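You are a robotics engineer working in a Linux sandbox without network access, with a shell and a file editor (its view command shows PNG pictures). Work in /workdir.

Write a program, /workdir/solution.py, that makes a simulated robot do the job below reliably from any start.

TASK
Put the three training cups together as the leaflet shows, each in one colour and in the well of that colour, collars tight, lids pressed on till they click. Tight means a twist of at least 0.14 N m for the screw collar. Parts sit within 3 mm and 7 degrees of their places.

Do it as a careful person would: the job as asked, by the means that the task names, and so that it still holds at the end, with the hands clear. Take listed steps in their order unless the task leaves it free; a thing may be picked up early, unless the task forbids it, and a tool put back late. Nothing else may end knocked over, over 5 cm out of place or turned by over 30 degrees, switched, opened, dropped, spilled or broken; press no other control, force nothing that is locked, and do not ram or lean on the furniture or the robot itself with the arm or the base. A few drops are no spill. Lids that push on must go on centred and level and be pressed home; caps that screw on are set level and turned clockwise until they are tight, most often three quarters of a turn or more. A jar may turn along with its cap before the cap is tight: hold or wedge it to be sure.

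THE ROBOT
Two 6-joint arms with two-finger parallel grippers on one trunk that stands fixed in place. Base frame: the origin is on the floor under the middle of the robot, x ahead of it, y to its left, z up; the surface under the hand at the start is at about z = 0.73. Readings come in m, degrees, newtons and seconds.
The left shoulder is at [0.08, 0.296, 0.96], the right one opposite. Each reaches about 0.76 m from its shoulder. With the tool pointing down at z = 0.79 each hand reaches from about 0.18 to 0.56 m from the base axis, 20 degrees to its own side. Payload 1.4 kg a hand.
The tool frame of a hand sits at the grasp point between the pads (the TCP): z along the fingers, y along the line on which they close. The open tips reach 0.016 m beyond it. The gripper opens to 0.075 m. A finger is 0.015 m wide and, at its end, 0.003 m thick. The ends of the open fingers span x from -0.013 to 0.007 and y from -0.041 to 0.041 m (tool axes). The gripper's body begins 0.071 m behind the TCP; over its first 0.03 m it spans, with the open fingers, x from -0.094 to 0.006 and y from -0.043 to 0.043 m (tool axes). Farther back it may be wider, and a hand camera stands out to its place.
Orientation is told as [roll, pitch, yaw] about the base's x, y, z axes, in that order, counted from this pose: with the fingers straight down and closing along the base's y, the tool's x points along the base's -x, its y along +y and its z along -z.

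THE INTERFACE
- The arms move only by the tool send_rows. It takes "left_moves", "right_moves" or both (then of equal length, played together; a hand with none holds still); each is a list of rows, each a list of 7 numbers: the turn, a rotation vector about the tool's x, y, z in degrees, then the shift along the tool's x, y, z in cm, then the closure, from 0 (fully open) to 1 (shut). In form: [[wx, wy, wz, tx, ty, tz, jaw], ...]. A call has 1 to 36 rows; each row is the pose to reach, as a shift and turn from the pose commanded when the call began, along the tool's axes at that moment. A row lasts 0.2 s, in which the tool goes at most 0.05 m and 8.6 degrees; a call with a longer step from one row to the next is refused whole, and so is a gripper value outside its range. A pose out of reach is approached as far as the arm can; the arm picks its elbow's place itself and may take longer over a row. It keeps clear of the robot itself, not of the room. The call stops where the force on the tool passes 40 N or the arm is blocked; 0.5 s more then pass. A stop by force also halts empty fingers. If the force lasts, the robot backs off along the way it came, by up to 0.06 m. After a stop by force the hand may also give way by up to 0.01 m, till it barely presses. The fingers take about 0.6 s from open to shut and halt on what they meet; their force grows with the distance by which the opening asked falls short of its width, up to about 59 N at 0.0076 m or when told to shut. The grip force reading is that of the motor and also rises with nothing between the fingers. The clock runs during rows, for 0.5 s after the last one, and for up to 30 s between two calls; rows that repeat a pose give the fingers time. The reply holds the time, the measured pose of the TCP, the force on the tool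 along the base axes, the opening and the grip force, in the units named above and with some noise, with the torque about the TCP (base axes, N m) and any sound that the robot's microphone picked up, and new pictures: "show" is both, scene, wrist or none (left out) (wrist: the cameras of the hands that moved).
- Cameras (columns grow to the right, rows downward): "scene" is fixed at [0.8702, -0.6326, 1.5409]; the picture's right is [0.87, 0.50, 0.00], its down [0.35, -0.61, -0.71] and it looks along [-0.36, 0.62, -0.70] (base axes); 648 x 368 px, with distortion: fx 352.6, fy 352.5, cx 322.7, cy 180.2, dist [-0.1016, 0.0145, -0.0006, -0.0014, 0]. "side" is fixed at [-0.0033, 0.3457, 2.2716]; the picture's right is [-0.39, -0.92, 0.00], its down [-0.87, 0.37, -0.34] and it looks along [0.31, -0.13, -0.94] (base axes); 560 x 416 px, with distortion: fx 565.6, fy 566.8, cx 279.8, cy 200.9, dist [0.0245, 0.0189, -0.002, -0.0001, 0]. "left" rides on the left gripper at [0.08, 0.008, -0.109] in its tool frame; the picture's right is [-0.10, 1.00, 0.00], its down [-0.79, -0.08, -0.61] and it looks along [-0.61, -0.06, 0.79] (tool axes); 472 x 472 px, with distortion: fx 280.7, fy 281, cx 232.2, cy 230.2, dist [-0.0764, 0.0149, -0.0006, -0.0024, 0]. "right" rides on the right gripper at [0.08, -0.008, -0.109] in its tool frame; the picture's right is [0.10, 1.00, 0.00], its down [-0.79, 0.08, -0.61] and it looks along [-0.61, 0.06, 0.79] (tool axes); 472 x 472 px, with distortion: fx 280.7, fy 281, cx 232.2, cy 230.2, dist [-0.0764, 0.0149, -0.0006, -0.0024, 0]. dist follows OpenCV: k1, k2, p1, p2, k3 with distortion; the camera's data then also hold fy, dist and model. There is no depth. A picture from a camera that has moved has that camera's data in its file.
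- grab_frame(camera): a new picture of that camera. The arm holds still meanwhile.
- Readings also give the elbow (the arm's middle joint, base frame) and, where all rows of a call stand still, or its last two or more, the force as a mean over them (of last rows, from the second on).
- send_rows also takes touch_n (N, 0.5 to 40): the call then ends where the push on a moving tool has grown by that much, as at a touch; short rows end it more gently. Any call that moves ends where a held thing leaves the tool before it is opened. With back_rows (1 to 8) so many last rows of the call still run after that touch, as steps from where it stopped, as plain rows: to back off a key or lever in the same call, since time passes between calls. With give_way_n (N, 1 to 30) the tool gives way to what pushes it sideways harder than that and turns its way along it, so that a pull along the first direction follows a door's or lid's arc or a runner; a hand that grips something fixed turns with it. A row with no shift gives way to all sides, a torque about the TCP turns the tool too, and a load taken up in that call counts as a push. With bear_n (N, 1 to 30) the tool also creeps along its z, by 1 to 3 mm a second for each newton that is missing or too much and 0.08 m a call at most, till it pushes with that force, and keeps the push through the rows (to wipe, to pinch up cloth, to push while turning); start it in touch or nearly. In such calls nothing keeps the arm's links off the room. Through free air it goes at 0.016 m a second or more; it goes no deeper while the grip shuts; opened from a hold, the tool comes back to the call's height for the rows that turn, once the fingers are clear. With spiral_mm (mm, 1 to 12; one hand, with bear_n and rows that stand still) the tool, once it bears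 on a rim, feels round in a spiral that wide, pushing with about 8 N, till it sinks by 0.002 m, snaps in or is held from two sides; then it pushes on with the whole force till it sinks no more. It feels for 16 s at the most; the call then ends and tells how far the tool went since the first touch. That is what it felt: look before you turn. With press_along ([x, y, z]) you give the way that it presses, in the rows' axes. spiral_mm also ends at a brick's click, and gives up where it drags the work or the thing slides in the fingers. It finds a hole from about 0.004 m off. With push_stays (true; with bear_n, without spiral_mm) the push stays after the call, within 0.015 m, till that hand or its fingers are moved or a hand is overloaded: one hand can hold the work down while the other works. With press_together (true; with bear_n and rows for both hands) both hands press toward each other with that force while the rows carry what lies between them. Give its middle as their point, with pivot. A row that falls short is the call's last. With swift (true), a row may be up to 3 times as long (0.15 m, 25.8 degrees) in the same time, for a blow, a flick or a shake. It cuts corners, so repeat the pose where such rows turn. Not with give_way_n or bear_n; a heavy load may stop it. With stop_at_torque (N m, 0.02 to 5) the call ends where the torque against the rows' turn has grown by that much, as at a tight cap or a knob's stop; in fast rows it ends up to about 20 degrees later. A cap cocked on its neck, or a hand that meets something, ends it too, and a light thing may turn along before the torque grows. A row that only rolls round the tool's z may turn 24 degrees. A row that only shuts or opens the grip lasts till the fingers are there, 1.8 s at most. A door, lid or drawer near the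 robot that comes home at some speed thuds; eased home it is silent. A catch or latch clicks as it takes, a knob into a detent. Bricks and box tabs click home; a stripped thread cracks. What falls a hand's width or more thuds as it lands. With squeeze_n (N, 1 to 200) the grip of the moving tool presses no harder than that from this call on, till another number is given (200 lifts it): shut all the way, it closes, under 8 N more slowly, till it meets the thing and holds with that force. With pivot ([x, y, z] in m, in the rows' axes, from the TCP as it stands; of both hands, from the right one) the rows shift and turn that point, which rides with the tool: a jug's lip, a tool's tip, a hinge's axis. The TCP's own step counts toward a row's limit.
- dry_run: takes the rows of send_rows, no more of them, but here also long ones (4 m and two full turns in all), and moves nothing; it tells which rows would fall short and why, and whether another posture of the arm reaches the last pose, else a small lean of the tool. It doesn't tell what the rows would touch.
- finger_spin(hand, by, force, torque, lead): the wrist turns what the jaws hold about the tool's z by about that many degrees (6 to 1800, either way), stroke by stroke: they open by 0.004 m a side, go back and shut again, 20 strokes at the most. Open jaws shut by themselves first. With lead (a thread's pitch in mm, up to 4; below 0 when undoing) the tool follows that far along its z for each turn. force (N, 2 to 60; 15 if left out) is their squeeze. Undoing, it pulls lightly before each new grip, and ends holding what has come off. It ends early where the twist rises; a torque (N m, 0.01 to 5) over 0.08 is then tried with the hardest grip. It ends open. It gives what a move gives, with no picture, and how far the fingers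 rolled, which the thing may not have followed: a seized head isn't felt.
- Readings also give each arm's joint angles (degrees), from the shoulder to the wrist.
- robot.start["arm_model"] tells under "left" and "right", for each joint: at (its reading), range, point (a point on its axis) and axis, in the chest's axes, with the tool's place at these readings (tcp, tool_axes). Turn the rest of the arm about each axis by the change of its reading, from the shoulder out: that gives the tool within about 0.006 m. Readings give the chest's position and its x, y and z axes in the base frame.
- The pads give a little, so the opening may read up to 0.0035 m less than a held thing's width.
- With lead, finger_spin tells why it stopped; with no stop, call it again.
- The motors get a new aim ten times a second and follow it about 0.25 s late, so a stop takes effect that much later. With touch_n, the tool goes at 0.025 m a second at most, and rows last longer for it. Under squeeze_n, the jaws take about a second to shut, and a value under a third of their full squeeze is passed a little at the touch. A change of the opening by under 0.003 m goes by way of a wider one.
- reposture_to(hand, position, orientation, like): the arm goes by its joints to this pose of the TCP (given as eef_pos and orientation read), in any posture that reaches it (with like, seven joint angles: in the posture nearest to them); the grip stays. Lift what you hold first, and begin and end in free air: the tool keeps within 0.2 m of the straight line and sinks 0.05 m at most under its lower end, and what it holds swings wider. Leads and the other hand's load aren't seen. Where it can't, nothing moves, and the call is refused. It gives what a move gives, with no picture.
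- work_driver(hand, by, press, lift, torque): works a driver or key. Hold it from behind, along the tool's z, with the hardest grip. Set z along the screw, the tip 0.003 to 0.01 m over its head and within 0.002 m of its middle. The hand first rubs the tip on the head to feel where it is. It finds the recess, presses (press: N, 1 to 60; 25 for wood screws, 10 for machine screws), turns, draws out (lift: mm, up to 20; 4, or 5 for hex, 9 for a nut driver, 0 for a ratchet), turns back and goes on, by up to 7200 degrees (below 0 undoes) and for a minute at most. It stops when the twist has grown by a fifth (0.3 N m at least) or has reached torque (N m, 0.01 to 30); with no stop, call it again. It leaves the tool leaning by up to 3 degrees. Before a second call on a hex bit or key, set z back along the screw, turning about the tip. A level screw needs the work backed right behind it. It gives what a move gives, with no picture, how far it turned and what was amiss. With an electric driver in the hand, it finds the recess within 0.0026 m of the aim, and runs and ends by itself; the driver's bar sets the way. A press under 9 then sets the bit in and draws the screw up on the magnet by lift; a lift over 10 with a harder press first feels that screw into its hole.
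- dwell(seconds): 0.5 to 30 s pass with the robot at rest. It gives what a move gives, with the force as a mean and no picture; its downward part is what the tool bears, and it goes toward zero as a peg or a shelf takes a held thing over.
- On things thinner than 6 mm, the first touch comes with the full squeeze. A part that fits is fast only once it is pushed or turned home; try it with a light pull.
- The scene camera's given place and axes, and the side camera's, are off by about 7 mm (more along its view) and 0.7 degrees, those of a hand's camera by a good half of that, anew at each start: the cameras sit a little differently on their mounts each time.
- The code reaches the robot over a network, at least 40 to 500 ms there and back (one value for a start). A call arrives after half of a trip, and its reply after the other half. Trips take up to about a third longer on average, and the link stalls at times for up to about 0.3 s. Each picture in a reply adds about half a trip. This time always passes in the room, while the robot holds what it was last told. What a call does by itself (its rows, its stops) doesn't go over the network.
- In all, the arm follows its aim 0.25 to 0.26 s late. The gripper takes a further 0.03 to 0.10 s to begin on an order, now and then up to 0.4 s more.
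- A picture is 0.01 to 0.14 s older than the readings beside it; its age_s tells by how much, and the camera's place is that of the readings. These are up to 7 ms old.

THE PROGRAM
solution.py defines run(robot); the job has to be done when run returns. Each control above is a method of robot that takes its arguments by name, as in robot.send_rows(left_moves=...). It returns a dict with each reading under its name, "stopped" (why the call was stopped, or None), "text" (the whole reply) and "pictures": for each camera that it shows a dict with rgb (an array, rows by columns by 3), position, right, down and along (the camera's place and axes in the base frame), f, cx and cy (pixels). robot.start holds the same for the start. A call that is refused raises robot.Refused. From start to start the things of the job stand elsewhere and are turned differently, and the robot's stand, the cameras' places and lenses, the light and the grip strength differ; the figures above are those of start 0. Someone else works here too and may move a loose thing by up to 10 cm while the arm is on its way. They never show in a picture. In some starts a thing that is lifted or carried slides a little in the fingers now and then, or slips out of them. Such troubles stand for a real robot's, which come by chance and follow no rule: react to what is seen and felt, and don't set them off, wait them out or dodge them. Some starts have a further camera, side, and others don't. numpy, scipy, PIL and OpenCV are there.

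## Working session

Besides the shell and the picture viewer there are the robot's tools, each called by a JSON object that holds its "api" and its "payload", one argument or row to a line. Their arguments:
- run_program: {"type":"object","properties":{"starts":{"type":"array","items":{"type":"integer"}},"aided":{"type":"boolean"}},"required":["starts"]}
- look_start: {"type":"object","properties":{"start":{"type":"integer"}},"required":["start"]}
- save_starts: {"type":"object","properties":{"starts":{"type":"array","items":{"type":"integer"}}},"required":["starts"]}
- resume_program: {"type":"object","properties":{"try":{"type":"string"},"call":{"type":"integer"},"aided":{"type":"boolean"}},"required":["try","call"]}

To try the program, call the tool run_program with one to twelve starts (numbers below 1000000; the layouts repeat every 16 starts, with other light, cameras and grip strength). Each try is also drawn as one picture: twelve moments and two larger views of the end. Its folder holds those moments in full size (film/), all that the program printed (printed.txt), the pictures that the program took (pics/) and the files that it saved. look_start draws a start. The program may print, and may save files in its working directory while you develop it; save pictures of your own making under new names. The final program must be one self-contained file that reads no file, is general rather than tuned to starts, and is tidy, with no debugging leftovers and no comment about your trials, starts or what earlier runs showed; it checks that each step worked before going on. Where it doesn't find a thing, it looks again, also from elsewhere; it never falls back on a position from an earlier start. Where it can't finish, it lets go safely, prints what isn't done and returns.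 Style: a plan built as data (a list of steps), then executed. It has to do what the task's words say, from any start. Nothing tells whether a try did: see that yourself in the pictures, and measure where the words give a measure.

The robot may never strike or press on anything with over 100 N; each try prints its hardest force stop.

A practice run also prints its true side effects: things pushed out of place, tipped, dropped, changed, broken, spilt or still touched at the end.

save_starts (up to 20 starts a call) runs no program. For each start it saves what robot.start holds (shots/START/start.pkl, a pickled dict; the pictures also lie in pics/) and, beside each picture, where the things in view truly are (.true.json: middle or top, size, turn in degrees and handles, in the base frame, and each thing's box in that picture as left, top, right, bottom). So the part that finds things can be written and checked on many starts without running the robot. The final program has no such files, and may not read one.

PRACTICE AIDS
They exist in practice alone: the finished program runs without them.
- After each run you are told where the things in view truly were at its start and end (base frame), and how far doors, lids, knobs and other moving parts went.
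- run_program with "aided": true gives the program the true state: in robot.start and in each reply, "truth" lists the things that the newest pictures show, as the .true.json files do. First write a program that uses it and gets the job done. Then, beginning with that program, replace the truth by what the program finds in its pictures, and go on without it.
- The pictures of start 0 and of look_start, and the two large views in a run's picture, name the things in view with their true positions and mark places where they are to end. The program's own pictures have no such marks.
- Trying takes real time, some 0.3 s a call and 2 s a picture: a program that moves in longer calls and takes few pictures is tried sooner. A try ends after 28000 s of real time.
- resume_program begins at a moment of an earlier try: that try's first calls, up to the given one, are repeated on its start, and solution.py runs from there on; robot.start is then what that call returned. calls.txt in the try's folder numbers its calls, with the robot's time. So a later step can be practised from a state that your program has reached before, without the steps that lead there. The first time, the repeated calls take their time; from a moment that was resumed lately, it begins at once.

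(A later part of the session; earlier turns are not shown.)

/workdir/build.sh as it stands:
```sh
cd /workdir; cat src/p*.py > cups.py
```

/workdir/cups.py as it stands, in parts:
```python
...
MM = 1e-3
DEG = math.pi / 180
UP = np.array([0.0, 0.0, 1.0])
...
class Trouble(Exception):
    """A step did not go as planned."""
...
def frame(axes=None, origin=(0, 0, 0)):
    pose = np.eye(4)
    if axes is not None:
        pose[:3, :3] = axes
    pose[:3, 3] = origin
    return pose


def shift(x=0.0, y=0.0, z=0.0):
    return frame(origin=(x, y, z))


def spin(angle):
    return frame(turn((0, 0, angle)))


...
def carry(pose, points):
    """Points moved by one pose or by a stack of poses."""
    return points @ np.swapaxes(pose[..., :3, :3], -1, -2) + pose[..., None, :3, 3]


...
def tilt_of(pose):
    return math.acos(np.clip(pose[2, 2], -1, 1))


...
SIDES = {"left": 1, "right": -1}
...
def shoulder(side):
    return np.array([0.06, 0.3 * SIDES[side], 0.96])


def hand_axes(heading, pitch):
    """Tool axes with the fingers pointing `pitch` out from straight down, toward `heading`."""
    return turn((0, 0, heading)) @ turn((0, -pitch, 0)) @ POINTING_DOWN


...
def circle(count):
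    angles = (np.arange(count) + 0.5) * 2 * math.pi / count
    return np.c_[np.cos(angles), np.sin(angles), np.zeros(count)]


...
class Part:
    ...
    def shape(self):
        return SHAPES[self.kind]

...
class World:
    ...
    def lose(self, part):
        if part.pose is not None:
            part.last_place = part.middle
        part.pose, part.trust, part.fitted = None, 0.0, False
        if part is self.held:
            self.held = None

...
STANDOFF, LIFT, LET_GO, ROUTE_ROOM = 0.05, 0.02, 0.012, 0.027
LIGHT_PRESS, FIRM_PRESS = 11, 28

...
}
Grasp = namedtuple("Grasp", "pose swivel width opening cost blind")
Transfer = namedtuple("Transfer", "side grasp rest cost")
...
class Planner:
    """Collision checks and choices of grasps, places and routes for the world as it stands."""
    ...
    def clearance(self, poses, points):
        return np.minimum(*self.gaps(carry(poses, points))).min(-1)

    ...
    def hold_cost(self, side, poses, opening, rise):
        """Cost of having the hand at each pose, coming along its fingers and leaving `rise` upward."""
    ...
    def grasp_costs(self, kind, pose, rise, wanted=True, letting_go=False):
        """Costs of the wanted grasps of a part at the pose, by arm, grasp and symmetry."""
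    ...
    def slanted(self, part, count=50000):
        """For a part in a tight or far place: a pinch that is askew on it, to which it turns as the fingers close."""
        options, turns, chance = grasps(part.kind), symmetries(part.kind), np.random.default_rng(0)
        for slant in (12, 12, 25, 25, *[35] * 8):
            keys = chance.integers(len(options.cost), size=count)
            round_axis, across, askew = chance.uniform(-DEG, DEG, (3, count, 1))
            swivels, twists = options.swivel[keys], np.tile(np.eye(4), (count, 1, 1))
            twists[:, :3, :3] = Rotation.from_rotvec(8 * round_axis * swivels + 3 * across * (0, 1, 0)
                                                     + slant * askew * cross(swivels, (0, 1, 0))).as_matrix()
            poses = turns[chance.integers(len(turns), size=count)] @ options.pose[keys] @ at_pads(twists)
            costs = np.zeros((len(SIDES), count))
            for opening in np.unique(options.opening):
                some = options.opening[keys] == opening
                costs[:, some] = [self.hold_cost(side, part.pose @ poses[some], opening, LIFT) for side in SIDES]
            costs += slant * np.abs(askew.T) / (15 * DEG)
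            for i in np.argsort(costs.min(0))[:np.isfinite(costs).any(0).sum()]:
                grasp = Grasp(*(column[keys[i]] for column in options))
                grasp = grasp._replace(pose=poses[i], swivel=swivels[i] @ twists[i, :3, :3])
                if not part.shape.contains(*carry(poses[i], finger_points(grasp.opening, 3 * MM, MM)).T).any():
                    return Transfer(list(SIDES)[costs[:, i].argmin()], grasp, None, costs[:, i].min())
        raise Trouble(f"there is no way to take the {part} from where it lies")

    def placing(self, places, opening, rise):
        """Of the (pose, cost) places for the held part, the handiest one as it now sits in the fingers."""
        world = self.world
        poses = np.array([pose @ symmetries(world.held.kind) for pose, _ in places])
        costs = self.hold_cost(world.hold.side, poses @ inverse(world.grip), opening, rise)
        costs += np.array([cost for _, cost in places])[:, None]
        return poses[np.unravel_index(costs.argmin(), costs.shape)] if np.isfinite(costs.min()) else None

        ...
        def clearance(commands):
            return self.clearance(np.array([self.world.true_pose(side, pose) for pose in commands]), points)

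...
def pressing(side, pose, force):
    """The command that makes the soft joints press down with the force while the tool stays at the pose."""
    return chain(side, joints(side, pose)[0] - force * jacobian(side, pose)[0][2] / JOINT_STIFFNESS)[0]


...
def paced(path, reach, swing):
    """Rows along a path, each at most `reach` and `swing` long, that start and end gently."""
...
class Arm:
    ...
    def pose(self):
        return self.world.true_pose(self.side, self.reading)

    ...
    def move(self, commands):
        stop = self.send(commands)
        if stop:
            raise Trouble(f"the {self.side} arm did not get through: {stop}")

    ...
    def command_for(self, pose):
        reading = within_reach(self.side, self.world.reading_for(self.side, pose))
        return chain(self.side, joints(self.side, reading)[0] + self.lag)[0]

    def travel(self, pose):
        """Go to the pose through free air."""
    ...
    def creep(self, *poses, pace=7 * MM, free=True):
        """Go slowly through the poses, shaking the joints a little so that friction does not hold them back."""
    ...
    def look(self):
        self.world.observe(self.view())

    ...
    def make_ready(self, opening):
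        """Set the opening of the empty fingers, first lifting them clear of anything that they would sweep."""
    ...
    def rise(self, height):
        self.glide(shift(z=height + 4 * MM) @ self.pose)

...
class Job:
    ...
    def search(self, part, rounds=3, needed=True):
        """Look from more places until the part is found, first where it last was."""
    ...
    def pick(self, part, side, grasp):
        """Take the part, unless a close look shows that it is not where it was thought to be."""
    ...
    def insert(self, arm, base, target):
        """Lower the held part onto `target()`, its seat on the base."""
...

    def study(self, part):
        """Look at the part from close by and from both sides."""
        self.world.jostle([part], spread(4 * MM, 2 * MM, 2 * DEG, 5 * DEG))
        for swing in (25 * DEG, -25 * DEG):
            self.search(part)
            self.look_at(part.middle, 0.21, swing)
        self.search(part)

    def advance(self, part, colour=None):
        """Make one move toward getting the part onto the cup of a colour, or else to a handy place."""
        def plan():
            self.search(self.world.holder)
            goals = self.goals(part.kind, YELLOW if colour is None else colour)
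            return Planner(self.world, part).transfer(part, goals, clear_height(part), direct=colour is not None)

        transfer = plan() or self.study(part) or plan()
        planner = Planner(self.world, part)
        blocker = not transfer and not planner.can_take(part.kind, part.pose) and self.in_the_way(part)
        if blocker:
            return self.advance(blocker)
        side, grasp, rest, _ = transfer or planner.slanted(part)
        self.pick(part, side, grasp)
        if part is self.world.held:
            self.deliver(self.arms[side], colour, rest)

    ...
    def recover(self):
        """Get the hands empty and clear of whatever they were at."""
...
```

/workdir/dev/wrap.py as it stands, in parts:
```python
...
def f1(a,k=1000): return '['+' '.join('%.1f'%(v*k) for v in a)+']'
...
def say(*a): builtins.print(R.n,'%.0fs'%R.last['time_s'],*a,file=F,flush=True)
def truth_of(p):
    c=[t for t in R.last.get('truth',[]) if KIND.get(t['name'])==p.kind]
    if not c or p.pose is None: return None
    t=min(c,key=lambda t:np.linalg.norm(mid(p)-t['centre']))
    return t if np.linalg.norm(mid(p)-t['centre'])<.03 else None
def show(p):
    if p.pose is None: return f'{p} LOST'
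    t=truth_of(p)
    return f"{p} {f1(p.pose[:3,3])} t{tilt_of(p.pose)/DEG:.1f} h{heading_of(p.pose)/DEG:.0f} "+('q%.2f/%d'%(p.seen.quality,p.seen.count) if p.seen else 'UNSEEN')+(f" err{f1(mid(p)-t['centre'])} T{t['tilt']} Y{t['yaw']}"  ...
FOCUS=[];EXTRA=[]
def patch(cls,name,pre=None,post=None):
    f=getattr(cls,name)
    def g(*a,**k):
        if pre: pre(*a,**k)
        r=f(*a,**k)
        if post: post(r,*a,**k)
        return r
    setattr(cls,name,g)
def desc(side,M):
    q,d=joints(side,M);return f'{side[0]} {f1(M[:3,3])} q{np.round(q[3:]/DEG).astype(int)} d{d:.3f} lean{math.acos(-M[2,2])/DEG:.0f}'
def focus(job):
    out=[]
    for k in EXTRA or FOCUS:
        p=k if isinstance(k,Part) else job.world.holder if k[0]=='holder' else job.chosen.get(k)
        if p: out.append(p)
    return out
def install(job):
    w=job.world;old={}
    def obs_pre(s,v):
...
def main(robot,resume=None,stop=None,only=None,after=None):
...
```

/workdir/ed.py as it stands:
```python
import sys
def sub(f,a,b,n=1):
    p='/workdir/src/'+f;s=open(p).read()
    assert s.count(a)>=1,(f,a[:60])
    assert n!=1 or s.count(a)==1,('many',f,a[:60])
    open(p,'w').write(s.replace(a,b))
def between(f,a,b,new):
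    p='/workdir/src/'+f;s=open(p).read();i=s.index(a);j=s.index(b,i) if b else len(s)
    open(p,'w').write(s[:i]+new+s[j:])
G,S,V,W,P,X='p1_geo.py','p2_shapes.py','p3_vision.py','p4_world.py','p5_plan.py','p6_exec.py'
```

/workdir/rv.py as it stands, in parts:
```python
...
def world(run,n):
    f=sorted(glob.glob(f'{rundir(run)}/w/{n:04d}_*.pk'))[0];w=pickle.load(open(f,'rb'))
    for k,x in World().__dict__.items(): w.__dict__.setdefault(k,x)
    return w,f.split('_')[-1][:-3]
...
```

```bash
cd /workdir; export OMP_NUM_THREADS=1; (timeout 500 python3 s22.py 0,1,2,3,4,5,6,7 > o1.txt 2>&1 &) ; timeout 500 python3 s22.py 8,9,10,11,12,13,14,15 > o2.txt 2>&1; sleep 5; cat o1.txt o2.txt; sed -n 126,200p src/p1_geo.py
```

```text
0 NO:ring 0.687 z0 s:collar 0.677 s:collar 0.656 s:collar 0.673
1 s:ring 0.700
2 s:lid 0.691
3 NO:collar 0.686 z0 NO:collar 0.697 z0
4 NO:ringL 0.712 z0 NO:ringL 0.717 z0 NO:lid 0.629 z11
5
6 NO:spout 0.696 z0 NO:spout 0.691 z0 s:collar 0.680
7 s:ring 0.676 NO:lid 0.690 z0 NO:lid 0.690 z0
10 554
8 NO:collar 0.685 z0 s:collar 0.657 NO:collar 0.696 z0 NO:collar 0.685 z0 s:collar 0.674
9 s:ring 0.694 s:ring 0.626
10 s:ring 0.702 s:ring 0.688
11 NO:collar 0.715 z0 s:collar 0.693 s:collar 0.686
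12 s:ring 0.667 s:ring 0.674 NO:ring 0.696 z0 NO:spout 0.747 z0 s:spout 0.697 s:spout 0.658 NO:spout 0.712 z0
13 NO:lid 0.708 z0 NO:lid 0.631 z11 NO:lid 0.678 z0
14 NO:ring 0.755 z0 NO:ring 0.725 z0 s:ring 0.718 s:spout 0.718 s:spout 0.725 NO:collar 0.753 z0 NO:collar 0.721 z11 NO:collar 0.734 z0
15 NO:collar 0.723 z0 NO:collar 0.691 z0 NO:collar 0.703 z0 NO:lid 0.703 z0 s:lid 0.656 NO:lid 0.704 z0
20 544
SIDES = {"left": 1, "right": -1}
POINTING_DOWN = np.diag([-1.0, 1.0, -1.0])
JOINT_RANGE = np.array([[-148, 148], [-88, 118], [2, 175], [-88, 88], [2, 178], [-118, 118]]) * DEG
JOINT_STIFFNESS = np.array([80, 80, 80, 10, 5, 5])
UPPER_ARM, FOREARM, WRIST_LINK = 0.264, np.array([0.245, 0.0, 0.06]), 0.074
WRIST_TO_TCP = np.array([-0.044, 0.0, -0.1663])


def shoulder(side):
    return np.array([0.06, 0.3 * SIDES[side], 0.96])


def hand_axes(heading, pitch):
    """Tool axes with the fingers pointing `pitch` out from straight down, toward `heading`."""
    return turn((0, 0, heading)) @ turn((0, -pitch, 0)) @ POINTING_DOWN


def chain(side, q):
    """Tool pose, joint axes and points on them for the joint angles q."""
    sign = SIDES[side]
    links = (((0, 0, -sign), q[0], (0.02, 0, 0)),
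             ((0, 1, 0), q[1], (0, 0, UPPER_ARM)),
             ((0, 1, 0), q[2] - math.pi / 2, FOREARM),
             ((0, 1, 0), q[3] - math.pi / 2, (0, 0, -WRIST_LINK)),
             ((sign, 0, 0), q[4] - math.pi / 2, (0, 0, 0)),
             ((0, 0, sign), q[5], WRIST_TO_TCP))
    rotation, point, axes, points = np.eye(3), shoulder(side), [], []
    for axis, angle, link in links:
        axes.append(rotation @ axis)
        points.append(point)
        rotation = rotation @ turn(np.multiply(axis, angle))
        point = point + rotation @ link
    return frame(rotation @ POINTING_DOWN, point), np.array(axes), np.array(points)


def joints(side, pose):
    """Joint angles for one tool pose or a stack, and the shoulder-to-wrist stretch."""
    sign = SIDES[side]
    axes = pose[..., :3, :3] @ POINTING_DOWN
    wrist = pose[..., :3, 3] - axes @ WRIST_TO_TCP - shoulder(side)
    swing = np.arctan2(wrist[..., 1], wrist[..., 0])
    cos, sin = np.cos(swing)[..., None], np.sin(swing)[..., None]
    ahead = cos * axes[..., 0, :] + sin * axes[..., 1, :]
    aside = cos * axes[..., 1, :] - sin * axes[..., 0, :]
    pitch = np.arctan2(ahead[..., 2], axes[..., 2, 2])
    out = np.hypot(wrist[..., 0], wrist[..., 1]) - 0.02 + WRIST_LINK * np.sin(pitch)
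    rise = wrist[..., 2] + WRIST_LINK * np.cos(pitch)
    stretch, fore = np.hypot(out, rise), np.linalg.norm(FOREARM)
    bend = np.arccos(np.clip((stretch ** 2 - UPPER_ARM ** 2 - fore ** 2) / (2 * UPPER_ARM * fore), -1, 1))
    lift = np.arctan2(out, rise) - np.arctan2(fore * np.sin(bend), UPPER_ARM + fore * np.cos(bend))
    elbow = bend + math.atan2(FOREARM[2], FOREARM[0])
    q = np.stack([-sign * swing, lift, elbow, pitch - lift - elbow + math.pi,
                  math.pi / 2 - sign * np.arcsin(np.clip(aside[..., 2], -1, 1)),
                  sign * np.arctan2(aside[..., 0], aside[..., 1])], -1)
    return q, stretch


def jacobian(side, pose):
    """Step of the tool for each joint's turn (6 x 6), and the joints' points."""
    _, axes, points = chain(side, joints(side, pose)[0])
    return np.r_[cross(axes, pose[:3, 3] - points).T, axes.T], points


def tool_reading(reply, side):
    axes = Rotation.from_euler("xyz", reply[side + "_orientation"], degrees=True).as_matrix()
    return frame(axes @ POINTING_DOWN, reply[side + "_eef_pos"])


# The true tool pose is the reading nudged by error_basis @ errors. The errors are: the
# tool's seat (6), joint zeros (6), sag under gravity (4), the stand (6), and a small
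# remainder (6) that is forgotten as the arm moves on.
ERROR_MEAN = np.r_[np.zeros(6), np.array([0, -0.6, 0.6, 1.5, 0.3, 0]) * DEG,
                   np.array([2.2, -2.4, 6.5, 6.3]) * DEG,
                   np.array([6, 0, -8]) * MM, np.array([0, -0.7, 0]) * DEG, np.zeros(6)]
ERROR_SIZE = np.r_[[3 * MM] * 3, [0.5 * DEG] * 3, np.array([0.5, 1, 1, 2.2, 2, 2.2]) * DEG,
```

```bash
cd /workdir; export OMP_NUM_THREADS=1; python3 - <<'E'
from ed import *
sub(P,'''        raise Trouble(f"there is no way to take the {part} from where it lies")
''','''        return None

    def dragging(self, part):
        """For a part that cannot be pinched: an arm, its shut fingers' pose on the part, and the way to drag it."""
        side = min(SIDES, key=lambda side: np.linalg.norm(part.middle - shoulder(side)))
        top = carry(part.pose, DRAG_HEIGHTS[part.kind] * UP[None])[0]
        bearing = math.atan2(*(top - shoulder(side))[1::-1])
        poses = np.array([frame(hand_axes(bearing + swing * DEG, pitch * DEG), top) @ spin(roll * DEG) @ shift(z=-0.015)
                          for swing in range(-20, 21, 10) for pitch in range(30, 76, 5) for roll in range(-90, 91, 30)])
        pressed = self.hold_cost(side, poses, 0, 0.03)
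        body = carry(part.pose, part.shape.cloud)
        body, options = body[body[:, 2] > body[:, 2].min() + 5 * MM], []
        for direction in circle(12):
            steps = np.array([shift(*length * direction) for length in np.arange(5, 51, 5) * MM])
            free = np.cumprod(self.clearance(steps, body) > 2 * MM).sum()
            if free > 2:
                way = steps[free - 1]
                costs = pressed + self.hold_cost(side, way @ poses, 0, 0.03)
                taking = min(self.grasp_costs(part.kind, way @ part.pose, LIFT).min(), 20)
                options.append((taking + costs.min() + 200 * np.linalg.norm(top + way[:3, 3] - shoulder(side)),
                                poses[costs.argmin()], way[:3, 3]))
        cost, *best = min(options, key=lambda option: option[0], default=[np.inf])
        if not np.isfinite(cost):
            raise Trouble(f"there is no way to take the {part} from where it lies")
        return side, *best
''')
sub(P,'''Grasp = namedtuple(''','''DRAG_HEIGHTS = {"cup": 95 * MM, "ring": 2 * MM, "spout": 37 * MM, "collar": 22 * MM, "lid": 34 * MM}
Grasp = namedtuple(''')
sub(P,'LIGHT_PRESS, FIRM_PRESS = 11, 28','DRAG_PRESS, LIGHT_PRESS, FIRM_PRESS = 3, 11, 28')
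sub(X,'''        side, grasp, rest, _ = transfer or planner.slanted(part)
        self.pick(''','''        transfer = transfer or planner.slanted(part)
        if not transfer:
            return self.drag(part)
        side, grasp, rest, _ = transfer
        self.pick(''')
sub(X,'''    def study(self, part):''','''    def drag(self, part):
        """Set the shut fingers on a part that cannot be pinched, and draw it to where it can."""
        side, hand, way = Planner(self.world, part).dragging(part)
        arm, planned = self.arm(side), part.middle
        arm.make_ready(0.0)
        arm.travel(shift(z=0.03) @ hand)
        arm.look()
        if part.pose is None or np.linalg.norm(part.middle - planned) > 0.02:
            return
        hand = shift(*part.middle - planned) @ hand
        arm.creep(shift(z=0.015) @ hand, hand, free=False)
        path = [pressing(side, arm.command_for(shift(*share * way) @ hand), DRAG_PRESS) for share in np.linspace(0, 1, 6)]
        arm.move(paced([arm.command, *path], 4 * MM, 2 * DEG))
        arm.rise(0.04)
        part.pose = shift(*way) @ part.pose
        self.world.lose(part)

    def study(self, part):''')
E
sh build.sh; cat > dev/drag.py <<'E'
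import wrap
from wrap import *
def after(job):
    w=job.world;R_=lambda p:min(np.linalg.norm((p.middle-shoulder(s))[:2]) for s in SIDES)
    ps=sorted([p for p in w.parts[4:] if p.pose is not None and R_(p)>.56],key=lambda p:-R_(p))[:4]
    for p in ps:
        wrap.EXTRA[:]=[p]
        try:
            job.study(p);t0=truth_of(p);a=p.middle
            side,hand,way=Planner(w,p).dragging(p);say('RES plan',p,'R%.3f'%R_(p),'t%.0f'%(tilt_of(p.pose)/DEG),desc(side,hand),f1(way))
            job.drag(p);job.search(p);t=truth_of(p)
            say('RES   moved',f1(p.middle-a),'t%.0f'%(tilt_of(p.pose)/DEG),t and t['tilt'])
        except Trouble as e: say('RES trouble',e);job.recover()
E
cat > solution.py <<'E'
import sys
sys.path.insert(0,'/workdir/dev')
import wrap,drag
def run(robot): wrap.main(robot,only=[0],after=drag.after)
E
grep -n "def hide_gripper" -A22 src/p3_vision.py
```

```text
95:    def hide_gripper(self, mount):
96-        self.hidden = np.zeros((self.height, self.width), np.uint8)
97-        self.hidden[int(GRIPPER_BODY_ROW * self.height):] = 1
98-        for sign in (1, -1):
99-            corners = self.pixels(carry(inverse(mount), finger_outline(self.opening, sign)))
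100-            cv2.fillPoly(self.hidden, [np.round(corners).astype(np.int32)], 1)
101-        self.hidden = cv2.dilate(self.hidden, np.ones((5, 5), np.uint8))
102-
103-    def shows(self, points):
104-        """Which points, in the camera's frame, lie in the picture and clear of the gripper."""
105-        pixels = self.pixels(points)
106-        shown = (points[:, 2] > 0.03) & (pixels > 3).all(1) & (pixels < (self.width - 4, self.height - 4)).all(1)
107-        shown[shown] = self.hidden[pixels[shown, 1].astype(int), pixels[shown, 0].astype(int)] == 0
108-        return shown
109-
110-    def profiles(self, image, pixels, normals, steps):
111-        """Values of the image across each edge, averaged a little along it."""
112-        places = pixels[:, None] + steps[:, None] * normals[:, None]
113-        aside = (normals[:, ::-1] * (1, -1))[:, None]
114-        return (sample(image, places) + sample(image, places + aside) + sample(image, places - aside)) / 3
115-
116-    def lines(self, pixels, normals):
117-        """Edge lines through the pixels, undistorted: their rays and their normals in pixels."""
```

{"api": "run_program", "payload": {
  "starts": [47,46,39,36],
  "aided": true
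}}

```text
start 47: the program ran to its end; ended at 160 s after 66 calls; force stops 0; side effects: none; picture: runs/028_start47/film.png
truly, at the start (base frame, m): training cup middle [0.406, 0.455, 0.779], turned 17.0 degrees; handle ring middle [0.645, -0.075, 0.77], turned 72.0 degrees; drinking spout middle [0.399, -0.089, 0.749], turned 96.0 degrees; training cup middle [0.404, 0.127, 0.779], turned 146.0 degrees; handle ring middle [0.618, 0.371, 0.77], turned -154.0 degrees; drinking spout middle [0.513, -0.174, 0.76], turned -6.0 degrees; training cup middle [0.509, 0.408, 0.79], turned -125.0 degrees; handle ring middle [0.65, 0.09, 0.771], turned -90.0 degrees; drinking spout middle [0.453, -0.154, 0.76], turned 4.0 degrees; screw collar middle [0.393, 0.031, 0.742], turned 125.0 degrees; cup lid middle [0.455, -0.359, 0.753], turned -26.0 degrees; screw collar middle [0.585, -0.239, 0.753], turned 150.0 degrees; cup lid middle [0.546, -0.379, 0.747], turned 118.0 degrees; screw collar middle [0.734, -0.287, 0.751], turned -142.0 degrees; cup lid middle [0.709, -0.193, 0.758], turned -35.0 degrees; cup holder middle [0.505, 0.09, 0.754], turned -90.0 degrees
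truly, at the end (base frame, m): training cup middle [0.406, 0.455, 0.779], turned 17.0 degrees; handle ring middle [0.576, -0.152, 0.756], turned 88.0 degrees; drinking spout middle [0.399, -0.089, 0.749], turned 96.0 degrees; training cup middle [0.404, 0.127, 0.779], turned 146.0 degrees; handle ring middle [0.618, 0.371, 0.77], turned -154.0 degrees; drinking spout middle [0.508, -0.181, 0.76], turned -14.0 degrees; training cup middle [0.509, 0.408, 0.79], turned -125.0 degrees; handle ring middle [0.65, 0.09, 0.771], turned -90.0 degrees; drinking spout middle [0.453, -0.154, 0.76], turned 4.0 degrees; screw collar middle [0.393, 0.031, 0.742], turned 125.0 degrees; cup lid middle [0.455, -0.359, 0.753], turned -26.0 degrees; screw collar middle [0.585, -0.239, 0.753], turned 150.0 degrees; cup lid middle [0.546, -0.379, 0.747], turned 118.0 degrees; screw collar middle [0.734, -0.287, 0.751], turned -142.0 degrees; cup lid middle [0.71, -0.193, 0.758], turned -35.0 degrees; checked tea towel middle [0.324, 0.681, 0.748]

start 46: the program ran to its end; ended at 175 s after 77 calls; force stops 0; side effects: none; picture: runs/028_start46/film.png
truly, at the start (base frame, m): training cup middle [0.492, 0.347, 0.79], turned -69.0 degrees; handle ring middle [0.701, -0.019, 0.764], turned -39.0 degrees; drinking spout middle [0.509, -0.325, 0.76], turned -2.0 degrees; training cup middle [0.406, 0.264, 0.779], turned -27.0 degrees; handle ring middle [0.642, 0.391, 0.77], turned 98.0 degrees; drinking spout middle [0.452, -0.196, 0.76], turned -99.0 degrees; training cup middle [0.376, 0.425, 0.756], turned 93.0 degrees; handle ring middle [0.723, 0.222, 0.764], turned 18.0 degrees; drinking spout middle [0.724, -0.304, 0.76], turned 138.0 degrees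; screw collar middle [0.732, -0.124, 0.751], turned -158.0 degrees; cup lid middle [0.434, -0.363, 0.747], turned 53.0 degrees; screw collar middle [0.415, -0.27, 0.742], turned 122.0 degrees; cup lid middle [0.403, 0.04, 0.747], turned 82.0 degrees; screw collar middle [0.633, -0.14, 0.753], turned -120.0 degrees; cup lid middle [0.614, -0.351, 0.755], turned -85.0 degrees; cup holder middle [0.505, 0.09, 0.754], turned -90.0 degrees
truly, at the end (base frame, m): training cup middle [0.492, 0.347, 0.79], turned -69.0 degrees; handle ring middle [0.699, -0.056, 0.752], turned -78.0 degrees; drinking spout middle [0.498, -0.327, 0.76], turned 2.0 degrees; training cup middle [0.406, 0.264, 0.779], turned -27.0 degrees; handle ring middle [0.642, 0.391, 0.77], turned 98.0 degrees; drinking spout middle [0.452, -0.196, 0.76], turned -99.0 degrees; training cup middle [0.376, 0.425, 0.756], turned 93.0 degrees; handle ring middle [0.726, 0.235, 0.749], turned 0.0 degrees; drinking spout middle [0.739, -0.304, 0.755], turned 135.0 degrees; screw collar middle [0.734, -0.127, 0.751], turned -157.0 degrees; cup lid middle [0.434, -0.363, 0.747], turned 53.0 degrees; screw collar middle [0.415, -0.27, 0.742], turned 122.0 degrees; cup lid middle [0.403, 0.04, 0.747], turned 82.0 degrees; screw collar middle [0.633, -0.14, 0.753], turned -120.0 degrees; cup lid middle [0.614, -0.351, 0.755], turned -85.0 degrees; cup parts board middle [0.585, 0.09, 0.768], turned -90.0 degrees

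start 39: the program ran to its end; ended at 121 s after 54 calls; force stops 0; side effects: none; picture: runs/028_start39/film.png
truly, at the start (base frame, m): training cup middle [0.604, 0.308, 0.79], turned -16.0 degrees; handle ring middle [0.639, -0.108, 0.764], turned -90.0 degrees; drinking spout middle [0.346, -0.299, 0.749], turned -167.0 degrees; training cup middle [0.545, 0.226, 0.79], turned 86.0 degrees; handle ring middle [0.436, 0.287, 0.752], turned 64.0 degrees; drinking spout middle [0.358, -0.224, 0.749], turned -168.0 degrees; training cup middle [0.495, 0.465, 0.79], turned 74.0 degrees; handle ring middle [0.649, 0.071, 0.77], turned -168.0 degrees; drinking spout middle [0.527, -0.153, 0.76], turned -154.0 degrees; screw collar middle [0.355, -0.075, 0.742], turned -104.0 degrees; cup lid middle [0.607, -0.235, 0.758], turned -11.0 degrees; screw collar middle [0.502, -0.232, 0.753], turned -74.0 degrees; cup lid middle [0.696, -0.191, 0.753], turned 96.0 degrees; screw collar middle [0.456, -0.425, 0.742], turned 141.0 degrees; cup lid middle [0.696, -0.293, 0.753], turned 161.0 degrees; cup holder middle [0.455, 0.04, 0.754], turned -90.0 degrees
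truly, at the end (base frame, m): training cup middle [0.604, 0.308, 0.79], turned -16.0 degrees; handle ring middle [0.639, -0.108, 0.764], turned -90.0 degrees; drinking spout middle [0.346, -0.299, 0.749], turned -167.0 degrees; training cup middle [0.545, 0.226, 0.79], turned 86.0 degrees; handle ring middle [0.436, 0.287, 0.752], turned 64.0 degrees; drinking spout middle [0.358, -0.224, 0.749], turned -168.0 degrees; training cup middle [0.495, 0.465, 0.79], turned 74.0 degrees; handle ring middle [0.674, 0.097, 0.749], turned -177.0 degrees; drinking spout middle [0.527, -0.153, 0.76], turned -154.0 degrees; screw collar middle [0.355, -0.075, 0.742], turned -104.0 degrees; cup lid middle [0.607, -0.235, 0.758], turned -11.0 degrees; screw collar middle [0.502, -0.232, 0.753], turned -74.0 degrees; cup lid middle [0.696, -0.191, 0.753], turned 96.0 degrees; screw collar middle [0.456, -0.425, 0.742], turned 141.0 degrees; cup lid middle [0.696, -0.293, 0.753], turned 161.0 degrees; cup parts board middle [0.535, 0.04, 0.768], turned -90.0 degrees

start 36: the program ran to its end; ended at 149 s after 62 calls; force stops 0; side effects: none; picture: runs/028_start36/film.png
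truly, at the start (base frame, m): training cup middle [0.598, 0.347, 0.79], turned -174.0 degrees; handle ring middle [0.6, -0.05, 0.771], turned -90.0 degrees; drinking spout middle [0.588, -0.404, 0.755], turned -9.0 degrees; training cup middle [0.509, 0.408, 0.79], turned -79.0 degrees; handle ring middle [0.59, 0.193, 0.77], turned -70.0 degrees; drinking spout middle [0.591, -0.289, 0.76], turned 77.0 degrees; training cup middle [0.34, 0.232, 0.779], turned 58.0 degrees; handle ring middle [0.677, 0.068, 0.748], turned -108.0 degrees; drinking spout middle [0.66, -0.364, 0.76], turned 160.0 degrees; screw collar middle [0.503, -0.425, 0.742], turned 33.0 degrees; cup lid middle [0.365, -0.213, 0.747], turned 38.0 degrees; screw collar middle [0.53, -0.184, 0.753], turned -88.0 degrees; cup lid middle [0.474, -0.339, 0.758], turned -55.0 degrees; screw collar middle [0.348, -0.034, 0.742], turned 150.0 degrees; cup lid middle [0.653, -0.141, 0.758], turned 41.0 degrees; cup holder middle [0.455, 0.04, 0.754], turned -90.0 degrees
truly, at the end (base frame, m): training cup middle [0.598, 0.347, 0.79], turned -174.0 degrees; handle ring middle [0.6, -0.05, 0.771], turned -90.0 degrees; drinking spout middle [0.588, -0.405, 0.755], turned -9.0 degrees; training cup middle [0.509, 0.408, 0.79], turned -79.0 degrees; handle ring middle [0.536, 0.268, 0.756], turned -71.0 degrees; drinking spout middle [0.591, -0.289, 0.76], turned 77.0 degrees; training cup middle [0.34, 0.232, 0.779], turned 58.0 degrees; handle ring middle [0.677, 0.068, 0.748], turned -108.0 degrees; drinking spout middle [0.61, -0.356, 0.76], turned 159.0 degrees; screw collar middle [0.503, -0.425, 0.742], turned 33.0 degrees; cup lid middle [0.365, -0.213, 0.747], turned 38.0 degrees; screw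 collar middle [0.53, -0.184, 0.753], turned -88.0 degrees; cup lid middle [0.474, -0.339, 0.758], turned -55.0 degrees; screw collar middle [0.348, -0.034, 0.742], turned 150.0 degrees; cup lid middle [0.653, -0.141, 0.758], turned 41.0 degrees; cup parts board middle [0.535, 0.04, 0.768], turned -90.0 degrees
```

```bash
cd /workdir; for s in 47 46 39 36; do echo == $s; grep -E "RES|Traceback|!!" runs/028_start$s/out.txt | cut -c1-170; done; grep -A12 "RES plan" runs/028_start46/out.txt | cut -c1-170| head -60
```

```text
== 47
28 61s RES trouble there is no way to take the pink collar from where it lies
33 72s RES plan pink lid R0.655 t0 r [695.8 -198.5 784.5] q[  4 101 -21] d0.472 lean50 [-48.3 -12.9 0.0]
42 96s RES   moved [-3.3 -1.9 3.6] t1 0
47 110s RES trouble there is no way to take the pink ring from where it lies
57 134s RES plan teal ring R0.552 t65 r [583.5 -107.4 781.4] q[25 90  0] d0.459 lean30 [-48.3 -12.9 0.0]
66 160s RES   moved [-8.9 -27.2 -3.4] t65 65
== 46
28 57s RES plan teal ring R0.710 t10 r [697.4 -12.8 800.1] q[ 4 87 58] d0.496 lean55 [12.9 -48.3 0.0]
37 82s RES   moved [-1.7 -39.8 -12.1] t59 59
41 89s RES plan teal collar R0.705 t23 r [735.2 -126.0 768.6] q[  0  73 -72] d0.490 lean55 [24.7 -24.7 0.0]
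50 113s RES   moved [1.7 -2.5 -0.5] t22 21
54 120s RES plan spout R0.676 t1 r [725.1 -299.7 786.0] q[ 9 90  0] d0.490 lean50 [-48.3 12.9 0.0]
63 142s RES   moved [13.2 -0.8 -5.1] t31 30
68 154s RES plan pink ring R0.674 t7 l [718.4 224.0 801.0] q[-2 90  0] d0.471 lean55 [-5.2 19.3 0.0]
77 175s RES   moved [0.9 16.6 -14.7] t54 54
== 39
28 57s RES trouble there is no way to take the yellow lid from where it lies
33 67s RES trouble there is no way to take the pink lid from where it lies
39 82s RES plan pink ring R0.632 t0 l [638.2 73.1 808.3] q[12 98  8] d0.467 lean45 [12.9 48.3 0.0]
48 105s RES   moved [23.0 29.4 -19.7] t54 54
53 118s RES trouble there is no way to take the teal ring from where it lies
== 36
29 65s RES trouble there is no way to take the pink ring from where it lies
35 81s RES plan pink lid R0.618 t0 r [645.7 -140.1 786.5] q[ 4 90  0] d0.449 lean45 [-48.3 -12.9 0.0]
44 105s RES   moved [-4.7 -3.7 4.9] t1 0
48 113s RES plan spout R0.607 t1 r [654.0 -360.0 789.8] q[13 90  0] d0.458 lean40 [-48.3 12.9 0.0]
57 138s RES   moved [-48.4 8.7 -2.3] t0 0
61 147s RES trouble there is no way to take the teal ring from where it lies
28 57s RES plan teal ring R0.710 t10 r [697.4 -12.8 800.1] q[ 4 87 58] d0.496 lean55 [12.9 -48.3 0.0]
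30 63s     travel r [697.4 -12.8 830.1] q[ 8 87 58] d0.497 lean55 [-2.5 -2.4 -13.7]
31 64s   look r | teal ring [708.7 -8.0 789.5] t9.9 h141 q0.78/141 err[8.1 6.8 1.4] T10 Y-39.0
32 68s     creep free [-2.0 -1.4 -6.7] [-0.4 0.6 -0.0] F [-3.6, -1.4, 0.7]
35 80s     travel r [640.8 -141.3 862.2] q[ 37  69 -27] d0.492 lean40 [-0.4 -1.5 7.9]
37 82s   look r +teal ring | teal ring [717.4 -70.5 765.7] t59.5 h-66 q0.90/189 err[8.4 4.1 1.3] T59 Y-78.0
37 82s RES   moved [-1.7 -39.8 -12.1] t59 59
38 84s     travel r [700.4 -153.1 825.9] q[ 43  69 -23] d0.518 lean45 [-3.4 -3.5 -9.5]
39 85s   look r | teal collar [736.9 -118.3 739.5] t22.9 h18 q0.81/109 err[9.7 5.8 0.0] T22 Y-158.0
40 88s     travel r [662.8 -104.2 839.1] q[ 30 112  24] d0.498 lean45 [-0.6 1.8 7.7]
41 89s   look r | teal collar [736.7 -119.1 739.7] t23.0 h18 q0.84/122 err[9.5 4.9 0.2] T22 Y-158.0
41 89s RES plan teal collar R0.705 t23 r [735.2 -126.0 768.6] q[  0  73 -72] d0.490 lean55 [24.7 -24.7 0.0]
43 95s     travel r [735.2 -126.0 798.6] q[  4  73 -72] d0.489 lean55 [-2.9 -2.8 -13.6]
44 96s   look r | teal collar [736.7 -119.2 739.7] t22.8 h18 q0.83/101 err[9.5 4.9 0.2] T22 Y-158.0
45 100s     creep free [-3.2 -0.5 -4.7] [-0.1 0.9 0.0] F [0.5, 0.9, -0.8]
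48 111s     travel r [675.3 -213.6 862.2] q[ 46  69 -27] d0.510 lean40 [-0.4 -0.9 8.9]
50 113s   look r +teal collar | teal collar [738.6 -121.7 739.1] t21.5 h4 q0.85/109 err[10.2 5.4 -0.2] T21 Y-157.0
50 113s RES   moved [1.7 -2.5 -0.5] t22 21
51 115s     travel r [691.2 -320.7 839.0] q[ 44  71 -24] d0.512 lean40 [-2.2 -3.0 -8.8]
52 116s   look r | spout [737.2 -298.9 738.6] t0.8 h-28 q0.72/132 err[13.5 5.1 -2.4] T0 Y138.0
53 119s     travel r [695.1 -279.2 836.4] q[ 48 109  24] d0.516 lean40 [-2.9 1.3 -9.0]
54 120s   look r | spout [736.1 -299.7 739.4] t0.8 h-28 q0.77/131 err[12.3 4.3 -1.6] T0 Y138.0
54 120s RES plan spout R0.676 t1 r [725.1 -299.7 786.0] q[ 9 90  0] d0.490 lean50 [-48.3 12.9 0.0]
56 125s     travel r [725.1 -299.7 816.0] q[13 90  0] d0.491 lean50 [1.4 -2.1 8.0]
57 126s   look r | spout [734.7 -300.4 740.6] t0.5 h-28 q0.78/133 err[10.8 3.6 -0.4] T0 Y138.0
58 130s     creep free [-4.0 0.6 -6.8] [0.1 1.2 0.0] F [-0.9, 0.2, 0.8]
61 140s     travel r [615.3 -322.5 887.7] q[ 64  78 -28] d0.509 lean25 [-2.3 -1.8 -5.3]
63 142s   look r +spout | spout [739.8 -300.6 737.0] t31.1 h1 q0.87/134 err[10.6 3.5 -1.7] T30 Y135.0
63 142s RES   moved [13.2 -0.8 -5.1] t31 30
64 146s     travel r [280.0 -520.0 980.0] q[67 90  0] d0.394 lean10 [-4.7 2.2 1.0]
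65 150s     travel l [683.6 255.8 840.7] q[ 27  69 -23] d0.489 lean45 [-0.7 -4.2 -7.2]
66 151s   look l | pink ring [730.4 223.6 790.4] t7.2 h19 q0.79/182 err[6.6 4.6 2.1] T7 Y18.0
67 154s     travel l [678.9 209.4 840.8] q[ 27 111  23] d0.489 lean45 [-3.7 -1.7 -13.6]
68 154s   look l | pink ring [730.5 222.9 790.4] t7.2 h19 q0.80/182 err[6.6 3.8 2.1] T7 Y18.0
68 154s RES plan pink ring R0.674 t7 l [718.4 224.0 801.0] q[-2 90  0] d0.471 lean55 [-5.2 19.3 0.0]
70 160s     travel l [718.4 224.0 831.0] q[ 3 90  0] d0.473 lean55 [-2.6 2.5 -7.5]
71 161s   look l | pink ring [730.0 223.7 790.4] t7.2 h19 q0.78/188 err[6.1 4.6 2.1] T7 Y18.0
72 165s     creep free [-1.3 0.9 -3.1] [0.1 0.4 0.1] F [-0.5, 0.6, -0.3]
75 173s     travel l [633.8 297.2 871.7] q[ 42  72 -28] d0.485 lean35 [1.3 1.0 7.5]
77 175s   look l +pink ring | pink ring [710.9 241.8 766.0] t53.8 h-178 q0.75/200 err[4.6 7.4 2.5] T54 Y0.0
77 175s RES   moved [0.9 16.6 -14.7] t54 54
77 175s END real 200 cpu 16
77 175s     holder [510.8 94.1 740.9] t0.0 h0 UNSEEN
77 175s     teal cup [497.1 352.1 741.0] t0.1 h2 UNSEEN err[5.2 5.1 0.0] T0 Y-69.0
77 175s     yellow cup [410.7 268.0 730.1] t0.1 h19 UNSEEN err[4.7 4.1 0.1] T0 Y-27.0
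77 175s     pink cup [428.7 432.1 756.3] t90.5 h-177 UNSEEN err[3.8 4.8 -0.2] T90 Y93.0
77 175s     teal ring [717.8 -70.7 765.2] t59.5 h-66 q0.73/65 err[8.9 4.0 0.8] T59 Y-78.0
```

```bash
cd /workdir; export OMP_NUM_THREADS=1; python3 - <<'E'
from ed import *
between(P,'    def dragging(','    def placing(','''    def dragging(self, part):
        """For a part too far off to be pinched: an arm, its shut fingers' pose on the part, and the way to drag it."""
        side = min(SIDES, key=lambda side: np.linalg.norm(part.middle - shoulder(side)))
        bearing = math.atan2(*(part.middle - shoulder(side))[1::-1])
        beyond, height = np.array(HOOK_PLACES[part.kind]) * MM
        body = carry(part.pose, part.shape.cloud)
        body, options = body[body[:, 2] > body[:, 2].min() + 5 * MM], []
        for swing in np.arange(-45, 46, 15) * DEG:
            outward = spin(bearing + swing)[:3, 0]
            tip = part.pose[:3, 3] + height * part.pose[:3, 2] + beyond * outward
            poses = np.array([frame(hand_axes(bearing + swing / 2, pitch * DEG), tip) @ spin(roll * DEG) @ shift(z=-0.016)
                              for pitch in range(30, 76, 5) for roll in (-90, 0, 90)])
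            ways = np.array([shift(*-length * outward) for length in np.arange(5, 56, 5) * MM])
            free = np.cumprod(self.clearance(ways, body) > 2 * MM).sum()
            if free > 2:
                way = ways[free - 1]
                costs = self.hold_cost(side, poses, 0, 0.03) + self.hold_cost(side, way @ poses, 0, 0.03)
                options.append((costs.min() - free * math.cos(swing), poses[costs.argmin()], way[:3, 3]))
        cost, *best = min(options, key=lambda option: option[0], default=[np.inf])
        if not np.isfinite(cost):
            raise Trouble(f"there is no way to take the {part} from where it lies")
        return side, *best

''')
sub(P,'''DRAG_HEIGHTS = {"cup": 95 * MM, "ring": 2 * MM, "spout": 37 * MM, "collar": 22 * MM, "lid": 34 * MM}
''','''# Where a fingertip hooks a part to drag it: how far beyond its axis, and how far up it.
HOOK_PLACES = {"cup": (0, 88), "ring": (0, 2), "spout": (12, 29), "collar": (2, 16), "lid": (30, 25)}
''')
sub(P,'DRAG_PRESS, LIGHT_PRESS, FIRM_PRESS = 3,','DRAG_PRESS, LIGHT_PRESS, FIRM_PRESS = 2,')
sub(X,'''        arm.travel(shift(z=0.03) @ hand)
        arm.look()
        if part.pose is None or np.linalg.norm(part.middle - planned) > 0.02:''','''        arm.travel(shift(z=0.035) @ hand)
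        arm.look()
        if part.pose is None or np.linalg.norm(part.middle - planned) > 0.02:''')
sub(X,'arm.creep(shift(z=0.015) @ hand, hand, free=False)','arm.creep(shift(z=0.025) @ hand, hand, free=False)')
E
sh build.sh; cat > dev/drag.py <<'E'
import wrap
from wrap import *
def after(job):
    w=job.world;R_=lambda p:min(np.linalg.norm((p.middle-shoulder(s))[:2]) for s in SIDES)
    ps=sorted([p for p in w.parts[7:] if p.pose is not None and R_(p)>.5],key=lambda p:-R_(p))[:5]
    for p in ps:
        wrap.EXTRA[:]=[p]
        try:
            job.study(p);t0=truth_of(p);a=p.middle
            side,hand,way=Planner(w,p).dragging(p);say('RES plan',p,'R%.3f'%R_(p),'t%.0f'%(tilt_of(p.pose)/DEG),desc(side,hand),f1(way))
            job.drag(p);job.search(p);t=truth_of(p)
            say('RES   moved',f1(p.middle-a),'t%.0f'%(tilt_of(p.pose)/DEG),t and t['tilt'])
        except Trouble as e: say('RES trouble',e);job.recover()
E
```

```text
(no output)
```

{"api": "run_program", "payload": {
  "starts": [47,35,32],
  "aided": true
}}

```text
start 47: the program ran to its end; ended at 126 s after 55 calls; force stops 0; side effects: none; picture: runs/029_start47/film.png
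truly, at the start (base frame, m): training cup middle [0.406, 0.455, 0.779], turned 17.0 degrees; handle ring middle [0.645, -0.075, 0.77], turned 72.0 degrees; drinking spout middle [0.399, -0.089, 0.749], turned 96.0 degrees; training cup middle [0.404, 0.127, 0.779], turned 146.0 degrees; handle ring middle [0.618, 0.371, 0.77], turned -154.0 degrees; drinking spout middle [0.513, -0.174, 0.76], turned -6.0 degrees; training cup middle [0.509, 0.408, 0.79], turned -125.0 degrees; handle ring middle [0.65, 0.09, 0.771], turned -90.0 degrees; drinking spout middle [0.453, -0.154, 0.76], turned 4.0 degrees; screw collar middle [0.393, 0.031, 0.742], turned 125.0 degrees; cup lid middle [0.455, -0.359, 0.753], turned -26.0 degrees; screw collar middle [0.585, -0.239, 0.753], turned 150.0 degrees; cup lid middle [0.546, -0.379, 0.747], turned 118.0 degrees; screw collar middle [0.734, -0.287, 0.751], turned -142.0 degrees; cup lid middle [0.709, -0.193, 0.758], turned -35.0 degrees; cup holder middle [0.505, 0.09, 0.754], turned -90.0 degrees
truly, at the end (base frame, m): training cup middle [0.406, 0.455, 0.779], turned 17.0 degrees; handle ring middle [0.645, -0.075, 0.77], turned 72.0 degrees; drinking spout middle [0.399, -0.089, 0.749], turned 96.0 degrees; training cup middle [0.404, 0.127, 0.779], turned 146.0 degrees; handle ring middle [0.618, 0.371, 0.77], turned -154.0 degrees; drinking spout middle [0.513, -0.174, 0.76], turned -6.0 degrees; training cup middle [0.509, 0.408, 0.79], turned -125.0 degrees; handle ring middle [0.65, 0.09, 0.771], turned -90.0 degrees; drinking spout middle [0.453, -0.154, 0.76], turned 4.0 degrees; screw collar middle [0.393, 0.031, 0.742], turned 125.0 degrees; cup lid middle [0.455, -0.359, 0.753], turned -26.0 degrees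; screw collar middle [0.537, -0.246, 0.753], turned 145.0 degrees; cup lid middle [0.546, -0.379, 0.747], turned 118.0 degrees; screw collar middle [0.734, -0.287, 0.751], turned -142.0 degrees; cup lid middle [0.654, -0.199, 0.758], turned -35.0 degrees; checked tea towel middle [0.324, 0.681, 0.748]

start 35: the program ran to its end; ended at 168 s after 68 calls; force stops 0; side effects: none; picture: runs/029_start35/film.png
truly, at the start (base frame, m): training cup middle [0.319, 0.412, 0.756], turned -86.0 degrees; handle ring middle [0.6, -0.1, 0.771], turned -90.0 degrees; drinking spout middle [0.371, -0.313, 0.749], turned 56.0 degrees; training cup middle [0.336, 0.209, 0.756], turned 97.0 degrees; handle ring middle [0.612, 0.164, 0.77], turned -105.0 degrees; drinking spout middle [0.375, -0.105, 0.751], turned -171.0 degrees; training cup middle [0.58, 0.329, 0.79], turned 133.0 degrees; handle ring middle [0.6, -0.01, 0.771], turned -90.0 degrees; drinking spout middle [0.344, -0.227, 0.749], turned -63.0 degrees; screw collar middle [0.52, -0.206, 0.753], turned 57.0 degrees; cup lid middle [0.637, -0.4, 0.758], turned -147.0 degrees; screw collar middle [0.551, -0.382, 0.753], turned 91.0 degrees; cup lid middle [0.523, -0.476, 0.747], turned 43.0 degrees; screw collar middle [0.695, -0.195, 0.749], turned -173.0 degrees; cup lid middle [0.631, -0.305, 0.758], turned -142.0 degrees; cup holder middle [0.455, -0.01, 0.754], turned -90.0 degrees
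truly, at the end (base frame, m): training cup middle [0.319, 0.412, 0.756], turned -86.0 degrees; handle ring middle [0.6, -0.1, 0.771], turned -90.0 degrees; drinking spout middle [0.371, -0.313, 0.749], turned 56.0 degrees; training cup middle [0.336, 0.209, 0.756], turned 97.0 degrees; handle ring middle [0.612, 0.164, 0.77], turned -105.0 degrees; drinking spout middle [0.375, -0.105, 0.751], turned -171.0 degrees; training cup middle [0.58, 0.329, 0.79], turned 133.0 degrees; handle ring middle [0.6, -0.01, 0.771], turned -90.0 degrees; drinking spout middle [0.344, -0.227, 0.749], turned -63.0 degrees; screw collar middle [0.52, -0.206, 0.753], turned 57.0 degrees; cup lid middle [0.589, -0.415, 0.758], turned -146.0 degrees; screw collar middle [0.502, -0.373, 0.753], turned 93.0 degrees; cup lid middle [0.523, -0.476, 0.747], turned 43.0 degrees; screw collar middle [0.695, -0.195, 0.749], turned -173.0 degrees; cup lid middle [0.575, -0.305, 0.758], turned -144.0 degrees; checked tea towel middle [0.274, 0.58, 0.748]

start 32: the program ran to its end; ended at 124 s after 57 calls; force stops 1, the hardest at 40 N; side effects: none; picture: runs/029_start32/film.png
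truly, at the start (base frame, m): training cup middle [0.405, 0.454, 0.79], turned -77.0 degrees; handle ring middle [0.656, -0.068, 0.764], turned -144.0 degrees; drinking spout middle [0.367, -0.252, 0.749], turned 122.0 degrees; training cup middle [0.343, 0.296, 0.779], turned 71.0 degrees; handle ring middle [0.578, 0.271, 0.77], turned -17.0 degrees; drinking spout middle [0.346, -0.11, 0.749], turned -109.0 degrees; training cup middle [0.532, 0.405, 0.79], turned 134.0 degrees; handle ring middle [0.342, 0.166, 0.759], turned -153.0 degrees; drinking spout middle [0.379, -0.382, 0.754], turned -5.0 degrees; screw collar middle [0.688, -0.251, 0.75], turned -44.0 degrees; cup lid middle [0.595, -0.383, 0.758], turned 44.0 degrees; screw collar middle [0.685, -0.344, 0.751], turned -126.0 degrees; cup lid middle [0.558, -0.097, 0.758], turned 89.0 degrees; screw collar middle [0.484, -0.358, 0.753], turned 65.0 degrees; cup lid middle [0.515, -0.182, 0.758], turned -132.0 degrees; cup holder middle [0.455, 0.04, 0.754], turned -90.0 degrees
truly, at the end (base frame, m): training cup middle [0.405, 0.454, 0.79], turned -77.0 degrees; handle ring middle [0.656, -0.068, 0.764], turned -144.0 degrees; drinking spout middle [0.367, -0.252, 0.749], turned 122.0 degrees; training cup middle [0.343, 0.296, 0.779], turned 71.0 degrees; handle ring middle [0.578, 0.271, 0.77], turned -17.0 degrees; drinking spout middle [0.346, -0.11, 0.749], turned -109.0 degrees; training cup middle [0.532, 0.405, 0.79], turned 134.0 degrees; handle ring middle [0.342, 0.166, 0.759], turned -153.0 degrees; drinking spout middle [0.379, -0.382, 0.754], turned -5.0 degrees; screw collar middle [0.688, -0.251, 0.75], turned -44.0 degrees; cup lid middle [0.53, -0.376, 0.758], turned 48.0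 degrees; screw collar middle [0.685, -0.344, 0.751], turned -126.0 degrees; cup lid middle [0.558, -0.097, 0.758], turned 89.0 degrees; screw collar middle [0.482, -0.358, 0.753], turned 64.0 degrees; cup lid middle [0.515, -0.182, 0.758], turned -132.0 degrees; cup parts board middle [0.535, 0.04, 0.768], turned -90.0 degrees
```

```bash
cd /workdir; for s in 47 35 32; do echo == $s; grep -E "RES|Traceback|!!" runs/029_start$s/out.txt | cut -c1-170; done
```

```text
== 47
28 60s RES trouble there is no way to take the pink collar from where it lies
33 71s RES plan pink lid R0.655 t0 r [724.4 -196.3 776.2] q[-2 86 87] d0.471 lean50 [-54.3 -8.5 -0.0]
42 96s RES   moved [-55.2 -5.9 0.0] t0 0
46 104s RES plan yellow collar R0.526 t0 r [576.8 -244.9 771.0] q[15 90  0] d0.420 lean30 [-54.7 -5.8 -0.0]
55 126s RES   moved [-48.1 -6.6 -0.1] t0 0
== 35
28 67s RES trouble there is no way to take the pink collar from where it lies
33 78s RES plan teal lid R0.591 t1 r [659.6 -396.0 778.0] q[ 16  80 -12] d0.471 lean40 [-47.1 -16.9 -0.0]
42 103s RES   moved [-47.2 -14.5 -1.5] t6 0
46 111s RES plan pink lid R0.577 t1 r [656.3 -309.9 778.7] q[12 90  0] d0.457 lean40 [-55.0 0.9 0.0]
55 136s RES   moved [-56.2 0.3 -0.4] t0 0
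59 144s RES plan yellow collar R0.502 t0 r [548.5 -385.2 770.5] q[11 90  0] d0.396 lean30 [-54.2 9.4 0.0]
68 168s RES   moved [-48.3 8.6 0.4] t0 0
== 32
28 60s RES trouble there is no way to take the teal collar from where it lies
33 70s RES trouble there is no way to take the yellow collar from where it lies
38 81s RES plan teal lid R0.539 t1 r [613.4 -390.7 780.7] q[25 90  0] d0.462 lean30 [-54.3 8.9 0.0]
47 102s RES   moved [-67.7 6.2 6.0] t2 0
51 111s RES plan yellow lid R0.534 t0 r [568.0 -87.0 777.0] q[-17  84  -5] d0.376 lean50 [-43.9 -33.2 -0.0]
55 120s    !! stopped in row 11 (right hand): the force on the tool passed its limit at 40 N (the readings are from after the stop); the commanded pose is now the measure
55 120s RES trouble the right arm did not get through: stopped in row 11 (right hand): the force on the tool passed its limit at 40 N (the readings are from after the sto
```

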